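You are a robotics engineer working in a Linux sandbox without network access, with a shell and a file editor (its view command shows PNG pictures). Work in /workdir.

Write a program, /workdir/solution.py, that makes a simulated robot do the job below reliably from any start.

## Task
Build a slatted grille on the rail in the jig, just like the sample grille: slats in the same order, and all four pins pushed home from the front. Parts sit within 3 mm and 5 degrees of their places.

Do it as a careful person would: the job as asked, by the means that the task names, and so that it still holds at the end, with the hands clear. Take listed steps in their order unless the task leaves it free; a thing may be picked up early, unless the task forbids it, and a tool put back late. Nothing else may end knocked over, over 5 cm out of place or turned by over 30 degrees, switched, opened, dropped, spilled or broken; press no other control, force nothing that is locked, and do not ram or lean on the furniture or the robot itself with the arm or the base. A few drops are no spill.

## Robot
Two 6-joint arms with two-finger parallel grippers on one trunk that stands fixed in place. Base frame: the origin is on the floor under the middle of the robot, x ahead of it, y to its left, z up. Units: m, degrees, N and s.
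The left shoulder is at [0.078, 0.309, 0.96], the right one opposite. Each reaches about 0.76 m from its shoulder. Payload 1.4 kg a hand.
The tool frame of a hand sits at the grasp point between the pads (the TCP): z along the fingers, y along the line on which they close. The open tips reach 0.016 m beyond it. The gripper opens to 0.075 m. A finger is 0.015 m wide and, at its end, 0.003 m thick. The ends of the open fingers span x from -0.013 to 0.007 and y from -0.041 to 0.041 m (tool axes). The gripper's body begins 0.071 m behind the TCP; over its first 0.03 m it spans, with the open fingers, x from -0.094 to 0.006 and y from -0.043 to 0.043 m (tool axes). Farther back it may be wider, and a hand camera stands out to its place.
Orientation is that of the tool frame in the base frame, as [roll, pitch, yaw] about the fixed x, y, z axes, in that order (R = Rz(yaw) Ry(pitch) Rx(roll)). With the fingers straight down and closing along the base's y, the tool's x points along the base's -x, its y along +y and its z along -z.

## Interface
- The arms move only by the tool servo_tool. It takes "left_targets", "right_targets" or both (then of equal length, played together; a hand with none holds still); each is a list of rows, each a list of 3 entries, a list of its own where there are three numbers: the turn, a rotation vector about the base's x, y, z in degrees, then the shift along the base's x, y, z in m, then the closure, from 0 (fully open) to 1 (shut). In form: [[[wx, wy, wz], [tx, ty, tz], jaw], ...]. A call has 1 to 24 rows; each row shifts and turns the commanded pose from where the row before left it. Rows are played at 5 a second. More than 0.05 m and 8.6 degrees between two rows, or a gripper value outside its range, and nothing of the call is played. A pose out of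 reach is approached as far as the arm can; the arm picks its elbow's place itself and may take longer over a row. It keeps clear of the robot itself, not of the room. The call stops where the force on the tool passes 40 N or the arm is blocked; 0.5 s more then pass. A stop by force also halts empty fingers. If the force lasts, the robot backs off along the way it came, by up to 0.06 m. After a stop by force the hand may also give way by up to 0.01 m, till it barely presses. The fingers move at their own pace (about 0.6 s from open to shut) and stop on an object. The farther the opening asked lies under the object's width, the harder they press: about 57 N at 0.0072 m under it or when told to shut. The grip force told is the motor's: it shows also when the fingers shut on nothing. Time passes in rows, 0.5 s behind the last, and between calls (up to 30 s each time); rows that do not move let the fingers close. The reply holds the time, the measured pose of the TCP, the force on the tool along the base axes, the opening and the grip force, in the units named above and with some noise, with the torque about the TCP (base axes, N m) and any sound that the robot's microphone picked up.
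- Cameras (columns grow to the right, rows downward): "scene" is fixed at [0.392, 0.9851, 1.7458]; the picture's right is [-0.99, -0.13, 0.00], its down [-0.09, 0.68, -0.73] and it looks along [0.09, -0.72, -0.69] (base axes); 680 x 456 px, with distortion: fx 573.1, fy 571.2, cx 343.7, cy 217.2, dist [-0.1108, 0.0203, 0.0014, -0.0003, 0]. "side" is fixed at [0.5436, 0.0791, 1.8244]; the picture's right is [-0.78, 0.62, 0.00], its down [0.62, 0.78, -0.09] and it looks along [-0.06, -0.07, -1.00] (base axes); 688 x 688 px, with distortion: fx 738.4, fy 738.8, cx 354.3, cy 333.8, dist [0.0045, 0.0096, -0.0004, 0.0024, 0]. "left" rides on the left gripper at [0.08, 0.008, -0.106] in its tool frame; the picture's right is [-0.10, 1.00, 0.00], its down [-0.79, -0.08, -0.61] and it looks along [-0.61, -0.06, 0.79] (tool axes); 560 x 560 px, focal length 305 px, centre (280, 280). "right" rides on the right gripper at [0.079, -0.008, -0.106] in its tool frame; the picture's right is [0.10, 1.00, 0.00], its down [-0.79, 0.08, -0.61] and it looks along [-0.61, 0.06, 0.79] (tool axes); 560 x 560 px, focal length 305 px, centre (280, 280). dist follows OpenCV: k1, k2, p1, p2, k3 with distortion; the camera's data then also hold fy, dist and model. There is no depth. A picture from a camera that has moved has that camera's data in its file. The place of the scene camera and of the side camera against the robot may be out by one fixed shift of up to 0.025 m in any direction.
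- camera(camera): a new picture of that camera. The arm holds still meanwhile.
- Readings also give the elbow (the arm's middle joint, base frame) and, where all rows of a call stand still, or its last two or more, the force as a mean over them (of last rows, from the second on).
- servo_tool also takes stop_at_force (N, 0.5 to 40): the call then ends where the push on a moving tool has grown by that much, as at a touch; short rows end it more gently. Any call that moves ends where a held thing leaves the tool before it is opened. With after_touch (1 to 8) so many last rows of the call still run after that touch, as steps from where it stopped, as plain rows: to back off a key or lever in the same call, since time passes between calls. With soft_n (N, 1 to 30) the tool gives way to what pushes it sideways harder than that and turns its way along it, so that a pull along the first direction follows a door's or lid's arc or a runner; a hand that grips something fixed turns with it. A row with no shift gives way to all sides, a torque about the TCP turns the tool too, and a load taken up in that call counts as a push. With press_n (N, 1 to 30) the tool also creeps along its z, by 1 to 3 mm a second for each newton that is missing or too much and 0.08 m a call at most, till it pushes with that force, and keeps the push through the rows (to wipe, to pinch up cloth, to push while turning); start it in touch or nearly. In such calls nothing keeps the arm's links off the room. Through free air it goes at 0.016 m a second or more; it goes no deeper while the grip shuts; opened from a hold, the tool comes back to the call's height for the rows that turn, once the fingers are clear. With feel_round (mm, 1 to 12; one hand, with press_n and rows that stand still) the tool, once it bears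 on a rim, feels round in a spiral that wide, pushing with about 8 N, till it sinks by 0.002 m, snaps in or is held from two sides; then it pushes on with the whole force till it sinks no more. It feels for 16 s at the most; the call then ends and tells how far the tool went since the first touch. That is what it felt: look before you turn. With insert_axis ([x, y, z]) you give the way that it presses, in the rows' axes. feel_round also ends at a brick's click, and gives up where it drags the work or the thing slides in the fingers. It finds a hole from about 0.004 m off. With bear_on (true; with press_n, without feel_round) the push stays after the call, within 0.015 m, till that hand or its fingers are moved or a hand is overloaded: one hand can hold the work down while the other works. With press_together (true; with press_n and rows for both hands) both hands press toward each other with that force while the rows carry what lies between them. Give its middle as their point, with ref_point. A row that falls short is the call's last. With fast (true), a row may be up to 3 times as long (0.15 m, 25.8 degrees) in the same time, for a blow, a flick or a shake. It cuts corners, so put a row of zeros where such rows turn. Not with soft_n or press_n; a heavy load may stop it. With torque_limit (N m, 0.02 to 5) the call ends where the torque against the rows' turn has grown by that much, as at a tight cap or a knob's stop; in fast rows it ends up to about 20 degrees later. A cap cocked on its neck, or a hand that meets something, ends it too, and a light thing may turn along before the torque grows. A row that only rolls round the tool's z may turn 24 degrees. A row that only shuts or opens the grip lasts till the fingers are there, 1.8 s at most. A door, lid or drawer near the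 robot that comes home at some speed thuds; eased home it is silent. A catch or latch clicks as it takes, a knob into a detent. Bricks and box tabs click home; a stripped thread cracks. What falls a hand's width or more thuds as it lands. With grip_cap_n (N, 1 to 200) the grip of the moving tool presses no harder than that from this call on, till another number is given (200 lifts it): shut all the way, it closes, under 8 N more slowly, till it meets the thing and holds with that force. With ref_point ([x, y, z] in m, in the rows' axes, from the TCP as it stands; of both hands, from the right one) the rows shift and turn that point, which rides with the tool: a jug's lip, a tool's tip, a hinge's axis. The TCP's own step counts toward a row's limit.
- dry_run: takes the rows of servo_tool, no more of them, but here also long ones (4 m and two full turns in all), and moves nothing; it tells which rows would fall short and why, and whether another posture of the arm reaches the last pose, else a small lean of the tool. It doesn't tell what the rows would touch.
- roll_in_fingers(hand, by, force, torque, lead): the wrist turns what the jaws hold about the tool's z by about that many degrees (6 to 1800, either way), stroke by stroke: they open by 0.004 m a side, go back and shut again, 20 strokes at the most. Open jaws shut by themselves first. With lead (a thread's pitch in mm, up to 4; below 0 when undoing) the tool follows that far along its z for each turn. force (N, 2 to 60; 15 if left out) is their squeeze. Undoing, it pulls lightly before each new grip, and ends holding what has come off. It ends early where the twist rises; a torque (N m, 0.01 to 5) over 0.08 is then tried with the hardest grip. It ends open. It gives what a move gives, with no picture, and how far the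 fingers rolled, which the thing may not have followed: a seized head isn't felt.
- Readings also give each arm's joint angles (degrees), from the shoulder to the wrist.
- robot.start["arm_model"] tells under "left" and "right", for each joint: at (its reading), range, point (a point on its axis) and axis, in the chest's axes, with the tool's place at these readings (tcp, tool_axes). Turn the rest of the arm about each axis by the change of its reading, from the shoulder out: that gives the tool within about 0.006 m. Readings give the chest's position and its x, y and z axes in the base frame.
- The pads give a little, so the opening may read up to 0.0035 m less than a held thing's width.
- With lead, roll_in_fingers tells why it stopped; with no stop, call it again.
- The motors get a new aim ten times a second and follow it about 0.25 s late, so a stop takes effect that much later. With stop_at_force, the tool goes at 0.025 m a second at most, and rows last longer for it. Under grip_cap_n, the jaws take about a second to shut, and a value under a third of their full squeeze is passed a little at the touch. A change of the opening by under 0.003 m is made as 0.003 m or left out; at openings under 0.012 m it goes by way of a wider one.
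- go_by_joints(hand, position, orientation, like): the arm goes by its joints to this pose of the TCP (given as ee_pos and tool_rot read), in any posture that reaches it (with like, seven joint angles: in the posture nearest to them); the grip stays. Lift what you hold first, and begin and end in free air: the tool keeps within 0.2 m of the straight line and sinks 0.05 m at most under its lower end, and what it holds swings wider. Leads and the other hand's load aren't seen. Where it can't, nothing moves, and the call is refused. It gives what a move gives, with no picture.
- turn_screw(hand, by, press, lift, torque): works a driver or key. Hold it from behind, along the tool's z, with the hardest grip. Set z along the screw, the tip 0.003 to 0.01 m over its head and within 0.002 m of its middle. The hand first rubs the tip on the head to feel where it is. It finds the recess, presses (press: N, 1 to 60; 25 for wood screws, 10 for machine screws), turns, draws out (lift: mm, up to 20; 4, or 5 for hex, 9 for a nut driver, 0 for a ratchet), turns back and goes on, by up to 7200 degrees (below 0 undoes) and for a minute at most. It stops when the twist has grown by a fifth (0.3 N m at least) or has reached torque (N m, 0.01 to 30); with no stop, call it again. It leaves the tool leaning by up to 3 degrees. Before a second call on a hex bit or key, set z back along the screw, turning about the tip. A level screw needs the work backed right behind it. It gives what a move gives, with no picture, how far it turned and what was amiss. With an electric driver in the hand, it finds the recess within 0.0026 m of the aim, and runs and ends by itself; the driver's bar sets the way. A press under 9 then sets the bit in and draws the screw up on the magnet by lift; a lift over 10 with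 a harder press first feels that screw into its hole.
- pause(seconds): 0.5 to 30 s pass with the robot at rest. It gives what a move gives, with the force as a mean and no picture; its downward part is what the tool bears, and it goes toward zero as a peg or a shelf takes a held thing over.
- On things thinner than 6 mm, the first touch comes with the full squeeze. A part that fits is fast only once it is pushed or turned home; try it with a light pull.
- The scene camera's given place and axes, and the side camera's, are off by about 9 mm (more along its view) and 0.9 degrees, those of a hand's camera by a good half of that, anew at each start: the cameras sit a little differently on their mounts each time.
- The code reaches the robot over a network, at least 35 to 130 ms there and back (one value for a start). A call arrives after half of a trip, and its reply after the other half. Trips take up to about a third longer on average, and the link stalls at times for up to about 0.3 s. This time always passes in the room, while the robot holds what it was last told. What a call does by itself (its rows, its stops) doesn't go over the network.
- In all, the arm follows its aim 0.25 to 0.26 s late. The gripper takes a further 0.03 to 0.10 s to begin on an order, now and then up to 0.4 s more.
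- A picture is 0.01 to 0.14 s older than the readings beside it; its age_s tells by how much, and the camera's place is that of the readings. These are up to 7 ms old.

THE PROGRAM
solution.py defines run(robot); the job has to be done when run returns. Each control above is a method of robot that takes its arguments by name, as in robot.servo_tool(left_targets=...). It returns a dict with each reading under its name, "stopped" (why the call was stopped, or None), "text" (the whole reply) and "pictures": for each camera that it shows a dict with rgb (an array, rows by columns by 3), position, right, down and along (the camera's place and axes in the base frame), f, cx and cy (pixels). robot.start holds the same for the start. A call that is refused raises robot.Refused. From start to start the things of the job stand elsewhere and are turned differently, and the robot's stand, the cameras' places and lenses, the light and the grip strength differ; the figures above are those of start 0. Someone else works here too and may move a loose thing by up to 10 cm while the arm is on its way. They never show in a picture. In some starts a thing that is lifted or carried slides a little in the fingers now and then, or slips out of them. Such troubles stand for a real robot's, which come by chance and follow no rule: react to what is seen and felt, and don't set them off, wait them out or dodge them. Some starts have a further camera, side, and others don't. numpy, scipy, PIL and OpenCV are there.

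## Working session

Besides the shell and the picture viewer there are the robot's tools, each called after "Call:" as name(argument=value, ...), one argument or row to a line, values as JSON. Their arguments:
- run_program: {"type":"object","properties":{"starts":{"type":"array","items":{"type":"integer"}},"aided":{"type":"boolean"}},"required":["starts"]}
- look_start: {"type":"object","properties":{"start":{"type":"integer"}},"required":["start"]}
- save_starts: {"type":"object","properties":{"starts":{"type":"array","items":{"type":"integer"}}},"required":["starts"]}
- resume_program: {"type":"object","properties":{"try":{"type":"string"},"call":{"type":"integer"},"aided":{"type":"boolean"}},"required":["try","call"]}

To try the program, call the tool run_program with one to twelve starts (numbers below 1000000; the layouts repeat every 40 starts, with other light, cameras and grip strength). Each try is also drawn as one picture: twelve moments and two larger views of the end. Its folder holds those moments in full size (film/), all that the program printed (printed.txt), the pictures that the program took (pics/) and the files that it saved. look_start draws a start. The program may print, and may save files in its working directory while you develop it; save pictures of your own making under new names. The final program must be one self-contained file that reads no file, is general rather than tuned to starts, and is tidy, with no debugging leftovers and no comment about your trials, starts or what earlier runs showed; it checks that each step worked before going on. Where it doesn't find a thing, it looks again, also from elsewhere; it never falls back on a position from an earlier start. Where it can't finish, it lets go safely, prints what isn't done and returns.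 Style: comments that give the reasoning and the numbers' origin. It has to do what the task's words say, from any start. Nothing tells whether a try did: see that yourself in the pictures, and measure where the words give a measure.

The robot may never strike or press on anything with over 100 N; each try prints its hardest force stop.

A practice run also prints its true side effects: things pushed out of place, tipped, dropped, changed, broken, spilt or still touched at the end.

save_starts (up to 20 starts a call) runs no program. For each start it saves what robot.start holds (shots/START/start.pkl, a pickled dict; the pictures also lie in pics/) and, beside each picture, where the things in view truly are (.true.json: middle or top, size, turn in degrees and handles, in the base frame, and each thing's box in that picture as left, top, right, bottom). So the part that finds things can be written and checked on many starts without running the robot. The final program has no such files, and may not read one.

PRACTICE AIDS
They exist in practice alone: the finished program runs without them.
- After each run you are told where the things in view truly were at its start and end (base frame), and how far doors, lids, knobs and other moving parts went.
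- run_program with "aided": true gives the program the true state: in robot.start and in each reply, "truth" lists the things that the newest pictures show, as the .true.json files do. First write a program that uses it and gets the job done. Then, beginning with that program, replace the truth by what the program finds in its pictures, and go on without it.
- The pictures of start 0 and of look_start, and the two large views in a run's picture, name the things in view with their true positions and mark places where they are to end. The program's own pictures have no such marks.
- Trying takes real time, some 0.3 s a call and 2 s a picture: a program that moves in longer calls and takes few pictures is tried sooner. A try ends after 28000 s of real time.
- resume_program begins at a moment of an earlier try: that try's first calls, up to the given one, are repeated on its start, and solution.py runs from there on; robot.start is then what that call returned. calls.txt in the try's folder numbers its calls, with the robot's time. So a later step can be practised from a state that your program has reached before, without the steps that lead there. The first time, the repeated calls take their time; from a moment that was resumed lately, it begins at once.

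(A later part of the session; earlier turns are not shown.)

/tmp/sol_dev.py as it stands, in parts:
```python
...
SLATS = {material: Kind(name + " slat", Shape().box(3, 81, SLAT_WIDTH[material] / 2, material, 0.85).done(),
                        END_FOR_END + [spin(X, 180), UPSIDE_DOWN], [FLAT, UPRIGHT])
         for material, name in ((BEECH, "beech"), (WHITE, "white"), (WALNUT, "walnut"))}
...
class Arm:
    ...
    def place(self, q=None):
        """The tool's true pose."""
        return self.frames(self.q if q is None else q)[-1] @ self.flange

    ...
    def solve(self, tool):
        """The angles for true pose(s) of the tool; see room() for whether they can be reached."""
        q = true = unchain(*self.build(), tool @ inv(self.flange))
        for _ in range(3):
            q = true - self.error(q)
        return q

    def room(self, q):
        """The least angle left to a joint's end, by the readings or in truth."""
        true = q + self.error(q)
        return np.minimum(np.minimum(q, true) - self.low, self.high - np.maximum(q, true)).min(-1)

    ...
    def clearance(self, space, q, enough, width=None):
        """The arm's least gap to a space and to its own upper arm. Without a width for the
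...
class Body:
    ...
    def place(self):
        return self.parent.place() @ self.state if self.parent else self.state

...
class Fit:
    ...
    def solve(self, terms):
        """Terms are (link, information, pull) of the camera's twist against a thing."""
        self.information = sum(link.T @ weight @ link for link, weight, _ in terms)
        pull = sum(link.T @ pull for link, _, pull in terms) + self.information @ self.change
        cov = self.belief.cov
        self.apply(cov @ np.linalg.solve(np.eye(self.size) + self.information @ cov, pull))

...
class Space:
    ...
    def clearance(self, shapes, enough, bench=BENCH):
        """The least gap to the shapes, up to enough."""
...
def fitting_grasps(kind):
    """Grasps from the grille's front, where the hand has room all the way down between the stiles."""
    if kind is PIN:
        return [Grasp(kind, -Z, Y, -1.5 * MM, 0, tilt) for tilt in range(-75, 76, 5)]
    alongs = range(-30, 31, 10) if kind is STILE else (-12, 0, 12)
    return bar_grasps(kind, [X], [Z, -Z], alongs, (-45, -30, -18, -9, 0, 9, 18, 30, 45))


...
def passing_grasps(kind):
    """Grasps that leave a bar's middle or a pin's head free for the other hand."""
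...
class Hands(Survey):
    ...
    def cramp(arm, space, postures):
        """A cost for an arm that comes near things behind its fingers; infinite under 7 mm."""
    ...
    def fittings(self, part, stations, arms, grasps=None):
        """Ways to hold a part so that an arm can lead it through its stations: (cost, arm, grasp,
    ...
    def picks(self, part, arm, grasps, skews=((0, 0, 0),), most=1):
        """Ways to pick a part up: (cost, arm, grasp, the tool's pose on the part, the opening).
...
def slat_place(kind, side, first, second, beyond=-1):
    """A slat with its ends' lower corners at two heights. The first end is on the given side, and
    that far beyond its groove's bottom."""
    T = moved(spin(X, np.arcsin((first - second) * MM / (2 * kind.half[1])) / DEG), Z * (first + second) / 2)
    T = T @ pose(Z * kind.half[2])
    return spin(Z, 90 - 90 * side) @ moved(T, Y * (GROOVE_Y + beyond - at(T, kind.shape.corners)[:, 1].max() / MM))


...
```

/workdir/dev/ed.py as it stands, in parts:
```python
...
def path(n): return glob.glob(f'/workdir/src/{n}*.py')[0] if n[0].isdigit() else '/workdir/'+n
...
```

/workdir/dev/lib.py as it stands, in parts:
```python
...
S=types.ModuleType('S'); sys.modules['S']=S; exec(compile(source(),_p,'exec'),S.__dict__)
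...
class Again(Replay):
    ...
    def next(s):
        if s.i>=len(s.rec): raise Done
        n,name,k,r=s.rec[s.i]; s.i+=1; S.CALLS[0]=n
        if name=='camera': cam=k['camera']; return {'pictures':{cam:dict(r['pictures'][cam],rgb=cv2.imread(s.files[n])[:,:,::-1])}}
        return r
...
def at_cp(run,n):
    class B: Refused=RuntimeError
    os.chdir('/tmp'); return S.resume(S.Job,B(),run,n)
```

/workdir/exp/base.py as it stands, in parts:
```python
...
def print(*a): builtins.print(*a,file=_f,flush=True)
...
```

```bash
cd /workdir && cat > dev/nopick.py <<'EOF'
import sys; sys.path.insert(0,'/workdir/dev')
from lib import *
import itertools,time
np.set_printoptions(precision=2,suppress=True,linewidth=200)
for run,n,mat in (('030_start122',99,'white'),('030_start137',105,'white'),('030_start123',197,'walnut'),('030_start148',253,'walnut'),('030_start126',338,'walnut')):
    c=at_cp(run,n); kind=S.SLATS[mat]
    part=min((p for p in c.parts if p.kind is kind and not p.built),key=lambda p:p.place()[0,3])
    stack=(part.home[2,3]-kind.half[2])/S.MM
    top,low=S.STILE_TOP,max(S.STILE_TOP-35,stack+4)
    H=(top+32,top+70,-4),(low,top+25),(stack+10,stack+10)
    st={a:[S.slat_place(kind,-a.side,*e) for e in H] for a in c.arms}
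    F=c.fittings(part,st,c.arms)
    print(run,c.jig.place()[:3,3],part.place()[:3,3],[(a.name[0],round(k,1)) for k,a,g,s in F][:60])
    for a in c.arms: print(a.name,len([1 for f in F if f[1] is a]),min([f[0] for f in F if f[1] is a],default=None))
    skews=[(0,y,0) for y in range(-14,15,7)]
    P=[p for a in c.arms for p in c.picks(part,a,S.passing_grasps(kind),skews,12)]
    print(' picks',[(p[1].name[0],round(p[0],1)) for p in P])
EOF
OMP_NUM_THREADS=1 ./py dev/nopick.py
```

```text
Traceback (most recent call last):
  File "/workdir/dev/nopick.py", line 6, in <module>
    c=at_cp(run,n); kind=S.SLATS[mat]
                         ~~~~~~~^^^^^
KeyError: 'white'
```

```bash
cd /workdir && cat src/30_arm.py
```

```text
# ----------------------------------------------------------------------------
# The arms: their shapes, their kinematics, and how they differ from their readings
# ----------------------------------------------------------------------------

TIP = np.array([(6.5, 0, 14.1), (-5.5, 0, 14.1)]) * MM  # the corners of a fingertip
PAD = 9 * MM * Z                                        # the middle of what it grips with


def finger_shape(side):
    """A finger in the tool frame of the shut hand: a wedge with its flat back to the camera.
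    The outline of that back, (y, z) below, was measured in the pictures of both hands."""
    outline = [(1.4, 14.1), (6.1, -14.3), (21.4, -50.8), (23.1, -62)]
    far = [-5.5, -31.5, -82, -97]
    shape = Shape()
    for (y0, z0), (y1, z1), x0, x1 in zip(outline, outline[1:], far, far[1:]):
        shape.hull([(x, side * w, z) for y, z, back in ((y0, z0, x0), (y1, z1, x1))
                    for x in (6.5, back) for w in (0, y)], ROBOT)
        if z1 > -60:
            shape.line((6.5, side * y0, z0), (6.5, side * y1, z1), X, side * Y, ROBOT)
    return shape.bulk((7, -96), (-side * 38, side * 24), (-62, -76), ROBOT).done()


def palm_shape():
    """The gripper's plate and motors, and the camera on its rod, in the tool frame."""
    shape = Shape().bulk((7, -96), 48, (-69, -98), ROBOT)
    return shape.hull([(x - 44, y, z) for x, y in ring(33, 8) for z in (-98, -200)], ROBOT).done()


FINGERS = {side: finger_shape(side) for side in (1, -1)}
PALM = palm_shape()
LENS = Shape().bulk((64, 106), 26, (-94, -138), ROBOT).bulk((-20, 70), 14, (-106, -126), ROBOT).done()
WRIST = Shape().bulk((-35, 40), 44, 38, ROBOT).bulk((10, 108), 35, (25, 85), ROBOT).done()
FOREARM, UPPER_ARM = (Shape().hull([(x, y, z) for y, z in ring(46, 8) for x in (start, 285)], ROBOT).done()
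                      for start in (-45, 30))
FULL_OPENING = 75 * MM


def chain(root, lengths, q):
    """The six link frames. Each link runs along its x; all angles zero is stretched out ahead.
    The joints turn about z (shoulder), three times y, z (wrist) and x (roll)."""
    frames, T = [], root
    for axis, length, angle in zip("zyyyzx", (0, *lengths, 0), q):
        c, s = math.cos(angle), math.sin(angle)
        if axis == "y":
            step = [[c, 0, s, length], [0, 1, 0, 0], [-s, 0, c, 0], [0, 0, 0, 1]]
        elif axis == "z":
            step = [[c, -s, 0, length], [s, c, 0, 0], [0, 0, 1, 0], [0, 0, 0, 1]]
        else:
            step = [[1, 0, 0, length], [0, c, -s, 0], [0, s, c, 0], [0, 0, 0, 1]]
        T = T @ np.array(step)
        frames.append(T)
    return frames


def unchain(root, lengths, last):
    """The angles that put the last link at the given pose(s). Within the joints' ranges there
    is one answer; out of reach, the elbow comes out straight."""
    T = inv(root) @ last
    x, y, z = np.moveaxis(T[..., :3, 3], -1, 0)
    swing = np.arctan2(y, x)
    c, s = np.cos(swing)[..., None], np.sin(swing)[..., None]
    ahead, aside = c * T[..., 0, :3] + s * T[..., 1, :3], c * T[..., 1, :3] - s * T[..., 0, :3]
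    pitch = np.arctan2(-T[..., 2, 0], ahead[..., 0])
    offset, upper, fore, wrist = lengths
    out, down = np.hypot(x, y) - offset - wrist * np.cos(pitch), -z - wrist * np.sin(pitch)
    elbow = np.arccos(np.clip((out ** 2 + down ** 2 - upper ** 2 - fore ** 2) / (2 * upper * fore), -1, 1))
    lift = np.arctan2(down, out) - np.arctan2(fore * np.sin(elbow), upper + fore * np.cos(elbow))
    return np.stack([swing, lift, elbow, pitch - lift - elbow, np.arcsin(np.clip(aside[..., 0], -1, 1)),
                     np.arctan2(-aside[..., 2], aside[..., 1])], -1)


class Arm:
    """Joint angles q are always those of the readings; poses are the true ones unless they are
    called read. The difference is a table of errors, which the pictures keep improving."""

    OFFSET, SAG, FLOP, WANDER, PLAY, ROOT, MOUNT, JITTER = range(8)
    # What to expect of each row before the first picture, from calibrations of these arms.
    SPREAD = np.array([
        np.array([.5, .8, .8, 2.5, 2.5, 2.5]) * DEG,      # each joint's zero
        np.array([0, .015, .015, .1, .25, .3]) * DEG,     # its give per N m of gravity
        np.array([0, 0, 0, .05, .06, .06]) * DEG,         # its backlash, as gravity takes that up
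        np.array([.03, .03, .03, .05, .05, .05]) * DEG,   # what is left, changing with the posture
        np.array([.13, .02, .02, .05, .05, .06]) * DEG,   # loose backlash, changing with any move
        np.r_[[6 * MM] * 3, [0.4 * DEG] * 3],             # where the arm is bolted on
        np.r_[4 * MM, 4 * MM, 7 * MM, [0.45 * DEG] * 3],  # the camera on its mount
        np.array([.25, .25, .25, 0, 0, .3]) * MM])        # each picture's own shift; last, the opening
    USUAL = np.zeros_like(SPREAD)
    USUAL[[SAG, FLOP, ROOT]] = np.array([[0, .042, .03, .38, .55, .2], [0, 0, 0, .13, .1, .08],
                                         [0, 0, 0, 0, -0.9, 0]]) * DEG
    SURPRISE = np.array([.4, .4, .4, .8, .8, .8]) * DEG  # what is left at the worst
    EASY = np.array([0, -50, 80, 20, 0, 0]) * DEG       # the middle of the working postures
    STIFFNESS = np.array([80, 80, 80, 10, 10, 10])      # N m per radian, from the force readings
    LEVERS = np.array([0.6, 0.6, 0.45, 0.25, 0.2, 0.13])  # most that the hand moves per radian, m

    def __init__(self, name, start, belief):
        self.name, self.side = name, 1 if name == "left" else -1
        model = start["arm_model"][name]
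        used = np.any(model["axis"], axis=1)
        axes, points = np.array(model["axis"])[used], np.add(model["point"], start["chest position"])[used]
        tool = from_axes(np.add(model["tcp"], start["chest position"]), model["tool_axes"])
        wrist = points[4] + axes[4] * np.dot(points[5] - points[4], axes[4])
        self.root = pose([*points[0, :2], points[1, 2]])
        self.lengths = np.linalg.norm(np.diff([self.root[:3, 3], *points[1:4], wrist], axis=0), axis=1)
        self.flange = spin(Y, 90) @ pose(-at(inv(tool), wrist))
        self.q = self.angles(tool)
        signs = np.sign(np.sum(self.axes(chain(self.root, self.lengths, self.q)) * axes, 1))
        travel = (np.array(model["range"]) - np.array(model["at"])[:, None])[used] * DEG
        self.low, self.high = np.sort(self.q[:, None] + signs[:, None] * travel).T
        self.low[2] = 24 * DEG  # with the elbow straighter, the hand strays from its readings
        self.parked = np.array([self.side * 15, -115, 95, 75, 0, 0]) * DEG  # drawn back, high and aside
        self.command = self.read_pose(start)
        self.mount = inv(self.command) @ camera_pose(start["pictures"][name])
        self.width = self.opening = start[name + "_gripper_width"]
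        self.held = None
        # How far the joints settle from their commands here, and how far those lie beyond, to push.
        self.droop = self.lean = np.zeros(6)
        self.belief = belief
        self.index = belief.add(self, self.SPREAD.size).reshape(self.SPREAD.shape)
        self.forget()

    def forget(self):
        self.state, self.sighted = self.USUAL.copy(), False
        self.belief.loosen(self.index.ravel(), np.diag(self.SPREAD.ravel() ** 2), keep=0)

    def read_pose(self, reply):
        turn = Rotation.from_euler("xyz", reply[self.name + "_tool_rot"], degrees=True)
        return pose(reply[self.name + "_ee_pos"], turn.as_matrix())

    def angles(self, read):
        return unchain(self.root, self.lengths, read @ inv(self.flange))

    def as_read(self, q):
        return chain(self.root, self.lengths, q)[-1] @ self.flange

    @staticmethod
    def axes(frames):
        return np.array([T[:3, column] for T, column in zip(frames, (2, 1, 1, 1, 2, 0))])

    def factors(self, q):
        """What each row of joint errors is multiplied by. The gravity torques are those of
        links of 1.2 and 1 kg and a wrist and hand of 1.5 kg; only their proportions matter."""
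        _, lift, elbow, bend, yaw, roll = np.moveaxis(q, -1, 0)
        pitch = lift + elbow + bend
        factors = np.ones(q.shape[:-1] + (5, 6))
        torque = factors[..., self.SAG, :]
        torque[..., 5] = 0.06 * (np.cos(pitch) * np.sin(roll) - np.sin(pitch) * np.sin(yaw) * np.cos(roll))
        torque[..., 4] = -0.5 * np.sin(pitch) * np.sin(yaw)
        torque[..., 3] = np.cos(pitch) * (1.07 + 0.5 * np.cos(yaw)) + 0.23 * np.sin(pitch)
        torque[..., 2] = torque[..., 3] + 5.1 * np.cos(lift + elbow)
        torque[..., 1] = torque[..., 2] + 8.2 * np.cos(lift)
        factors[..., self.FLOP, :] = np.tanh(torque / 0.1)
        return factors

    def error(self, q):
        return np.sum(self.factors(q) * self.state[:5], -2)

    def build(self):
        return nudged(self.root, self.state[self.ROOT]), self.lengths

    def frames(self, q):
        return chain(*self.build(), q + self.error(q))

    def place(self, q=None):
        """The tool's true pose."""
        return self.frames(self.q if q is None else q)[-1] @ self.flange

    def aim(self):
        """The true pose that the tool was last sent to."""
        return self.place(self.angles(self.command) + self.droop - self.lean)

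    def leaning(self, point, force):
        """How far the commands must lie beyond the joints for a force at a point."""
        frames = self.frames(self.q)
        levers = point - np.array(frames)[:, :3, 3]
        return np.sum(self.axes(frames) * np.cross(levers, force), 1) / self.STIFFNESS

    def solve(self, tool):
        """The angles for true pose(s) of the tool; see room() for whether they can be reached."""
        q = true = unchain(*self.build(), tool @ inv(self.flange))
        for _ in range(3):
            q = true - self.error(q)
        return q

    def room(self, q):
        """The least angle left to a joint's end, by the readings or in truth."""
        true = q + self.error(q)
        return np.minimum(np.minimum(q, true) - self.low, self.high - np.maximum(q, true)).min(-1)

    def lens(self):
        """The camera's true pose in the tool frame."""
        return nudged(self.mount, self.state[self.MOUNT]) @ pose(self.state[self.JITTER, :3])

    def derivative(self, size):
        """The tool's twist by each unknown of the belief."""
        frames = self.frames(self.q)
        back = inv(frames[-1] @ self.flange)
        frames = [back @ T for T in frames]
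        axes = self.axes(frames)
        joints = np.c_[np.cross([T[:3, 3] for T in frames], axes), axes].T
        own = np.zeros((6,) + self.state.shape)
        own[:, :5] = joints[:, None] * self.factors(self.q)
        own[:, self.ROOT] = adjoint(back @ self.build()[0])
        full = np.zeros((6, size))
        full[:, self.index] = own
        return full

    corrected = staticmethod(np.add)

    def take(self, reply):
        self.moved_to(self.read_pose(reply))
        self.width, self.force = reply[self.name + "_gripper_width"], np.array(reply[self.name + "_wrist_force"])

    def moved_to(self, read):
        """Takes a new reading. What the error table doesn't model fades with the way gone."""
        q = self.angles(read)
        way = np.abs(q - self.q).max() / DEG
        for row, keep in ((self.WANDER, np.exp(-way / 40)), (self.PLAY, np.exp(-way)), (self.JITTER, 0)):
            self.state[row] *= keep
            self.belief.loosen(self.index[row], np.diag((1 - keep ** 2) * self.SPREAD[row] ** 2), keep)
        self.q = q

    def shapes(self, q, width):
        """From the fingers back to the upper arm."""
        frames = self.frames(q)
        return hand_shapes(frames[-1] @ self.flange, width) \
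            + [(WRIST, frames[3]), (FOREARM, frames[2]), (UPPER_ARM, frames[1])]

    def clearance(self, space, q, enough, width=None):
        """The arm's least gap to a space and to its own upper arm. Without a width for the
        fingers, the hand is taken as it is, with what it holds."""
        *shapes, (_, upper) = self.shapes(q, self.width if width is None else width)
        tool = shapes[2][1]
        if width is None and self.held:
            shapes.append((self.held.shape, tool @ self.held.state))
        return space.clearance(shapes, min(enough, UPPER_ARM.solids[0].distance(LENS.corners, inv(upper) @ tool)))


def hand_shapes(tool, width):
    return [(FINGERS[side], tool @ pose(Y * side * width / 2)) for side in (1, -1)] \
        + [(PALM, tool), (LENS, tool)]


def camera_pose(data):
    return from_axes(data["position"], [data["right"], data["down"], data["along"]])
```

```bash
cd /workdir && sed -i "s/kind=S.SLATS\[mat\]/kind=next(k for k in S.SLATS.values() if mat in k.name)/" dev/nopick.py && OMP_NUM_THREADS=1 ./py dev/nopick.py
```

```text
030_start122 [ 0.44 -0.03  0.74] [ 0.25 -0.3   0.75] []
left 0 None
right 0 None
 picks [('l', np.float64(3.4)), ('l', np.float64(3.4)), ('l', np.float64(3.5)), ('l', np.float64(3.5)), ('l', np.float64(3.5)), ('l', np.float64(3.5)), ('l', np.float64(4.3)), ('l', np.float64(4.3)), ('l', np.float64(5.0)), ('l', np.float64(5.0)), ('l', np.float64(5.1)), ('l', np.float64(5.1)), ('r', np.float64(1.0)), ('r', np.float64(1.0)), ('r', np.float64(1.0)), ('r', np.float64(1.0)), ('r', np.float64(1.7)), ('r', np.float64(1.7)), ('r', np.float64(1.1)), ('r', np.float64(1.1)), ('r', np.float64(1.1)), ('r', np.float64(1.1)), ('r', np.float64(1.1)), ('r', np.float64(1.1))]
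030_start137 [0.49 0.02 0.74] [ 0.3  -0.25  0.75] []
left 0 None
right 0 None
 picks [('l', np.float64(2.6)), ('l', np.float64(2.6)), ('l', np.float64(2.7)), ('l', np.float64(2.7)), ('l', np.float64(2.8)), ('l', np.float64(2.8)), ('l', np.float64(2.9)), ('l', np.float64(2.9)), ('l', np.float64(3.7)), ('l', np.float64(3.7)), ('l', np.float64(4.3)), ('l', np.float64(4.3)), ('r', np.float64(0.7)), ('r', np.float64(0.7)), ('r', np.float64(0.7)), ('r', np.float64(0.7)), ('r', np.float64(0.8)), ('r', np.float64(0.8)), ('r', np.float64(0.8)), ('r', np.float64(0.8)), ('r', np.float64(0.8)), ('r', np.float64(0.8)), ('r', np.float64(2.3)), ('r', np.float64(2.3))]
030_start123 [0.54 0.07 0.74] [ 0.5  -0.2   0.75] [('r', np.float64(1.4)), ('r', np.float64(1.4)), ('r', np.float64(1.4)), ('r', np.float64(1.4)), ('r', np.float64(1.5)), ('r', np.float64(1.5)), ('r', np.float64(1.6)), ('r', np.float64(1.6)), ('r', np.float64(1.7)), ('r', np.float64(1.7)), ('r', np.float64(1.7)), ('r', np.float64(1.7)), ('r', np.float64(1.8)), ('r', np.float64(1.8)), ('r', np.float64(1.9)), ('r', np.float64(1.9)), ('r', np.float64(2.5)), ('r', np.float64(2.5)), ('r', np.float64(2.7)), ('r', np.float64(2.7)), ('r', np.float64(3.0)), ('r', np.float64(3.0)), ('r', np.float64(3.2)), ('r', np.float64(3.2)), ('r', np.float64(3.4)), ('r', np.float64(3.4)), ('r', np.float64(4.2)), ('r', np.float64(4.2)), ('r', np.float64(4.3)), ('r', np.float64(4.3))]
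left 0 None
right 30 1.3859424142916332
 picks [('r', np.float64(0.7)), ('r', np.float64(0.7)), ('r', np.float64(2.3)), ('r', np.float64(2.3)), ('r', np.float64(1.3)), ('r', np.float64(1.3)), ('r', np.float64(0.8)), ('r', np.float64(0.8)), ('r', np.float64(0.9)), ('r', np.float64(0.9)), ('r', np.float64(1.0)), ('r', np.float64(1.0))]
030_start148 [0.58 0.08 0.74] [ 0.55 -0.19  0.75] [('r', np.float64(0.7)), ('r', np.float64(0.7)), ('r', np.float64(0.7)), ('r', np.float64(0.7)), ('r', np.float64(0.8)), ('r', np.float64(0.8)), ('r', np.float64(0.8)), ('r', np.float64(0.8)), ('r', np.float64(0.8)), ('r', np.float64(0.8)), ('r', np.float64(0.8)), ('r', np.float64(0.8)), ('r', np.float64(0.9)), ('r', np.float64(0.9)), ('r', np.float64(0.9)), ('r', np.float64(0.9)), ('r', np.float64(1.0)), ('r', np.float64(1.0)), ('r', np.float64(1.0)), ('r', np.float64(1.0)), ('r', np.float64(1.1)), ('r', np.float64(1.1)), ('r', np.float64(1.2)), ('r', np.float64(1.2)), ('r', np.float64(1.3)), ('r', np.float64(1.3)), ('r', np.float64(1.4)), ('r', np.float64(1.4)), ('r', np.float64(1.6)), ('r', np.float64(1.6)), ('r', np.float64(2.7)), ('r', np.float64(2.7)), ('r', np.float64(2.7)), ('r', np.float64(2.7)), ('r', np.float64(2.8)), ('r', np.float64(2.8)), ('l', np.float64(3.7)), ('l', np.float64(3.7)), ('l', np.float64(3.8)), ('l', np.float64(3.8)), ('l', np.float64(3.8)), ('l', np.float64(3.8)), ('r', np.float64(5.0)), ('r', np.float64(5.0))]
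left 6 3.659131271023133
right 38 0.6560008460590416
 picks [('r', np.float64(2.3)), ('r', np.float64(2.3)), ('r', np.float64(1.3)), ('r', np.float64(1.3)), ('r', np.float64(2.9)), ('r', np.float64(2.9)), ('r', np.float64(1.8)), ('r', np.float64(1.8)), ('r', np.float64(3.0)), ('r', np.float64(3.0)), ('r', np.float64(2.2)), ('r', np.float64(2.2))]
030_start126 [0.54 0.07 0.74] [ 0.51 -0.2   0.75] [('r', np.float64(1.0)), ('r', np.float64(1.0)), ('r', np.float64(1.1)), ('r', np.float64(1.1)), ('r', np.float64(1.2)), ('r', np.float64(1.2)), ('r', np.float64(1.2)), ('r', np.float64(1.2)), ('r', np.float64(1.2)), ('r', np.float64(1.2)), ('r', np.float64(1.4)), ('r', np.float64(1.4)), ('r', np.float64(1.5)), ('r', np.float64(1.5)), ('r', np.float64(1.5)), ('r', np.float64(1.5)), ('r', np.float64(1.5)), ('r', np.float64(1.5)), ('r', np.float64(1.5)), ('r', np.float64(1.5)), ('r', np.float64(1.8)), ('r', np.float64(1.8)), ('r', np.float64(2.0)), ('r', np.float64(2.0)), ('r', np.float64(2.3)), ('r', np.float64(2.3)), ('r', np.float64(2.4)), ('r', np.float64(2.4)), ('r', np.float64(2.4)), ('r', np.float64(2.4)), ('r', np.float64(2.4)), ('r', np.float64(2.4)), ('r', np.float64(2.5)), ('r', np.float64(2.5)), ('r', np.float64(2.8)), ('r', np.float64(2.8)), ('r', np.float64(5.4)), ('r', np.float64(5.4))]
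left 0 None
right 38 1.0227913658789693
 picks [('r', np.float64(0.8)), ('r', np.float64(0.8)), ('r', np.float64(2.3)), ('r', np.float64(2.3)), ('r', np.float64(1.4)), ('r', np.float64(1.4)), ('r', np.float64(0.9)), ('r', np.float64(0.9)), ('r', np.float64(1.0)), ('r', np.float64(1.0)), ('r', np.float64(1.0)), ('r', np.float64(1.0))]
```

```bash
cd /workdir && cat > dev/nofit.py <<'EOF'
import sys; sys.path.insert(0,'/workdir/dev')
from lib import *
import itertools,time
np.set_printoptions(precision=1,suppress=True,linewidth=200)
D=S.DEG
for run,n,mat in (('030_start122',99,'white'),('030_start137',105,'white'),('030_start123',197,'walnut'),('030_start148',253,'walnut')):
    c=at_cp(run,n); kind=next(k for k in S.SLATS.values() if mat in k.name)
    part=min((p for p in c.parts if p.kind is kind and not p.built),key=lambda p:p.place()[0,3])
    stack=(part.home[2,3]-kind.half[2])/S.MM
    top,low=S.STILE_TOP,max(S.STILE_TOP-35,stack+4)
    H=(top+32,top+70,-4),(low,top+25),(stack+10,stack+10)
    print(run,c.jig.place()[:3,3]*1000,'ROOM',c.ROOM/D)
    for a in c.arms:
      print(' ',a.name,'offs',a.state[0]/D,a.low/D,a.high/D)
      for side in (-a.side,a.side):
        st=np.array([S.slat_place(kind,side,*e) for e in H])
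        ts=st[None]@kind.same[:,None]; R=[]
        space=c.space(a,alone=True,without=[part])
        for g in S.fitting_grasps(kind):
            q=a.solve(c.jig.place()@ts@g.tool); r=a.room(q).min(1)
            for i in range(len(r)):
                if r[i]>-3*D: R.append((r[i]/D,round(g.cost,1),c.cramp(a,space,q[i]),min(a.clearance(space,x,2*S.MM,g.span+4*S.MM) for x in q[i])*1000,q[i]/D))
        R.sort(key=lambda e:-e[0]); ok=[e for e in R if e[2]<np.inf and e[3]>1]
        for tag,L in (('any',R),('free',ok)):
            if L: e=L[0]; print('    side',side*a.side,tag,len(L),np.round(e[:4],1),*e[4].round())
            else: print('    side',side*a.side,tag,'none')
EOF
OMP_NUM_THREADS=1 ./py dev/nofit.py
```

```text
030_start122 [440.9 -33.3 740. ] ROOM 7.0
  left offs [-0.1 -0.4  0.4 -0.2  0.1 -1.6] [-173.  -178.    24.   -74.2  -88.  -118. ] [148.   28.  161.3 101.8  88.  118. ]
    side -1 any 28 [6.1 0.1 0.  2. ] [-61. -59.  93. -33.  61. 104.] [-61. -50.  95. -45.  61. 112.] [-61. -24.  89. -64.  61.  90.]
    side -1 free 28 [6.1 0.1 0.  2. ] [-61. -59.  93. -33.  61. 104.] [-61. -50.  95. -45.  61. 112.] [-61. -24.  89. -64.  61.  90.]
    side 1 any 30 [16.8  0.2  0.5  2. ] [-62. -57.  79. -14.  70.  70.] [-61. -55.  85. -20.  69.  59.] [-62. -22.  80. -57.  71.  90.]
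    side 1 free 28 [16.8  0.2  0.5  2. ] [-62. -57.  79. -14.  70.  70.] [-61. -55.  85. -20.  69.  59.] [-62. -22.  80. -57.  71.  90.]
  right offs [-0.1 -0.1  0.1  2.1 -0.5 -1.5] [-148.  -178.    24.   -74.2  -88.  -118. ] [173.   28.  161.2 101.8  88.  118. ]
    side -1 any 6 [1.1 0.2 0.5 2. ] [  59.  -64.  103.  -45.  -67. -104.] [  59.  -52.  105.  -62.  -66. -115.] [ 59. -28.  99. -71. -68. -86.]
    side -1 free 6 [1.1 0.2 0.5 2. ] [  59.  -64.  103.  -45.  -67. -104.] [  59.  -52.  105.  -62.  -66. -115.] [ 59. -28.  99. -71. -68. -86.]
    side 1 any 18 [10.5  0.4  2.5  2. ] [ 59. -66.  85.  -2. -75. -55.] [ 58. -64.  91.  -3. -73. -41.] [ 60. -26.  91. -64. -77. -84.]
    side 1 free 10 [10.5  0.4  2.5  2. ] [ 59. -66.  85.  -2. -75. -55.] [ 58. -64.  91.  -3. -73. -41.] [ 60. -26.  91. -64. -77. -84.]
030_start137 [488.5  21.2 740. ] ROOM 7.0
  left offs [ 0.2  0.1  0.1  1.8 -2.1  2.3] [-173.  -178.    24.   -74.3  -88.  -118. ] [148.   28.  161.3 101.7  88.  118. ]
    side -1 any 18 [4.4 0.1 0.  2. ] [-53. -63.  99. -37.  55. 100.] [-54. -53. 101. -49.  55. 108.] [-54. -27.  95. -70.  56.  86.]
    side -1 free 18 [4.4 0.1 0.  2. ] [-53. -63.  99. -37.  55. 100.] [-54. -53. 101. -49.  55. 108.] [-54. -27.  95. -70.  56.  86.]
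    side 1 any 26 [13.3  0.2  2.5  2. ] [-54. -59.  78.  -6.  73.  60.] [-54. -57.  84.  -9.  71.  47.] [-55. -23.  82. -59.  75.  85.]
    side 1 free 18 [13.3  0.2  2.5  2. ] [-54. -59.  78.  -6.  73.  60.] [-54. -57.  84.  -9.  71.  47.] [-55. -23.  82. -59.  75.  85.]
  right offs [ 0.1 -0.2  0.6  0.5 -0.4  1.8] [-148.  -178.    24.   -74.2  -88.  -118. ] [173.   28.  161.2 101.8  88.  118. ]
    side -1 any 38 [6.9 0.4 0.  2. ] [ 53. -60.  97. -48. -70.  65.] [ 54. -49.  98. -67. -69.  51.] [ 54. -26.  93. -67. -72.  90.]
    side -1 free 38 [6.9 0.4 0.  2. ] [ 53. -60.  97. -48. -70.  65.] [ 54. -49.  98. -67. -69.  51.] [ 54. -26.  93. -67. -72.  90.]
    side 1 any 40 [19.   0.2  0.5  2. ] [ 56. -54.  74. -15. -65. -72.] [ 56. -52.  80. -21. -64. -62.] [ 57. -20.  75. -55. -65. -90.]
    side 1 free 36 [19.   0.2  0.5  2. ] [ 56. -54.  74. -15. -65. -72.] [ 56. -52.  80. -21. -64. -62.] [ 57. -20.  75. -55. -65. -90.]
030_start123 [537.8  66.8 740. ] ROOM 7.0
  left offs [ 0.2 -0.3  0.6 -0.3 -1.8 -1. ] [-173.  -178.    24.   -74.2  -88.  -118. ] [148.   28.  161.2 101.8  88.  118. ]
    side -1 any 56 [6.4 0.1 0.  2. ] [-43. -62.  98. -35.  44. 103.] [-44. -53. 100. -47.  45. 112.] [-44. -32.  97. -64.  45.  90.]
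    side -1 free 44 [6.4 0.1 0.  2. ] [-43. -62.  98. -35.  44. 103.] [-44. -53. 100. -47.  45. 112.] [-44. -32.  97. -64.  45.  90.]
    side 1 any 58 [21.   0.4  0.2  2. ] [-46. -57.  76.  -9.  65.  68.] [-45. -55.  82. -12.  63.  57.] [-47. -27.  82. -53.  66.  89.]
    side 1 free 46 [21.   0.4  0.2  2. ] [-46. -57.  76.  -9.  65.  68.] [-45. -55.  82. -12.  63.  57.] [-47. -27.  82. -53.  66.  89.]
  right offs [-0.2 -0.4  0.7  2.2 -0.4 -0.9] [-148.  -178.    24.   -74.2  -88.  -118. ] [173.   28.  161.2 101.8  88.  118. ]
    side -1 any 78 [17.2  0.2  0.   2. ] [ 51. -55.  82. -33. -59.  76.] [ 51. -47.  85. -46. -59.  65.] [ 51. -28.  83. -57. -60.  93.]
    side -1 free 62 [17.2  0.2  0.   2. ] [ 51. -55.  82. -33. -59.  76.] [ 51. -47.  85. -46. -59.  65.] [ 51. -28.  83. -57. -60.  93.]
    side 1 any 78 [28.   0.1  0.   2. ] [ 55. -45.  61. -18. -54. -74.] [ 54. -42.  68. -28. -54. -66.] [ 55. -21.  65. -46. -55. -87.]
    side 1 free 62 [28.   0.1  0.   2. ] [ 55. -45.  61. -18. -54. -74.] [ 54. -42.  68. -28. -54. -66.] [ 55. -21.  65. -46. -55. -87.]
030_start148 [582.5  76.7 740. ] ROOM 7.0
  left offs [0.1 0.2 1.  3.6 1.6 0.9] [-173.  -178.    24.   -74.2  -88.  -118. ] [148.   28.  161.2 101.8  88.  118. ]
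    side -1 any 86 [7.5 0.1 0.  2. ] [-38. -58.  91. -36.  37. 101.] [-39. -49.  93. -47.  38. 110.] [-39. -30.  90. -64.  38.  88.]
    side -1 free 70 [7.5 0.1 0.  2. ] [-38. -58.  91. -36.  37. 101.] [-39. -49.  93. -47.  38. 110.] [-39. -30.  90. -64.  38.  88.]
    side 1 any 76 [21.9  0.4  0.2  2. ] [-42. -53.  68. -10.  58.  67.] [-41. -51.  74. -14.  56.  56.] [-42. -25.  74. -52.  59.  87.]
    side 1 free 62 [21.9  0.4  0.2  2. ] [-42. -53.  68. -10.  58.  67.] [-41. -51.  74. -14.  56.  56.] [-42. -25.  74. -52.  59.  87.]
  right offs [ 0.5  0.2  0.6 -0.2  0.3  1.3] [-148.  -178.    24.   -74.2  -88.  -118. ] [173.   28.  161.2 101.8  88.  118. ]
    side -1 any 84 [26.5  0.2  0.   2. ] [ 46. -47.  68. -25. -55.  74.] [ 46. -40.  70. -36. -55.  64.] [ 46. -22.  68. -47. -55.  90.]
    side -1 free 68 [26.5  0.2  0.   2. ] [ 46. -47.  68. -25. -55.  74.] [ 46. -40.  70. -36. -55.  64.] [ 46. -22.  68. -47. -55.  90.]
    side 1 any 72 [28.   0.1  0.   2. ] [ 48. -40.  53. -14. -48. -76.] [ 48. -37.  60. -24. -48. -68.] [ 48. -17.  56. -39. -49. -90.]
    side 1 free 56 [28.   0.1  0.   2. ] [ 48. -40.  53. -14. -48. -76.] [ 48. -37.  60. -24. -48. -68.] [ 48. -17.  56. -39. -49. -90.]
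```

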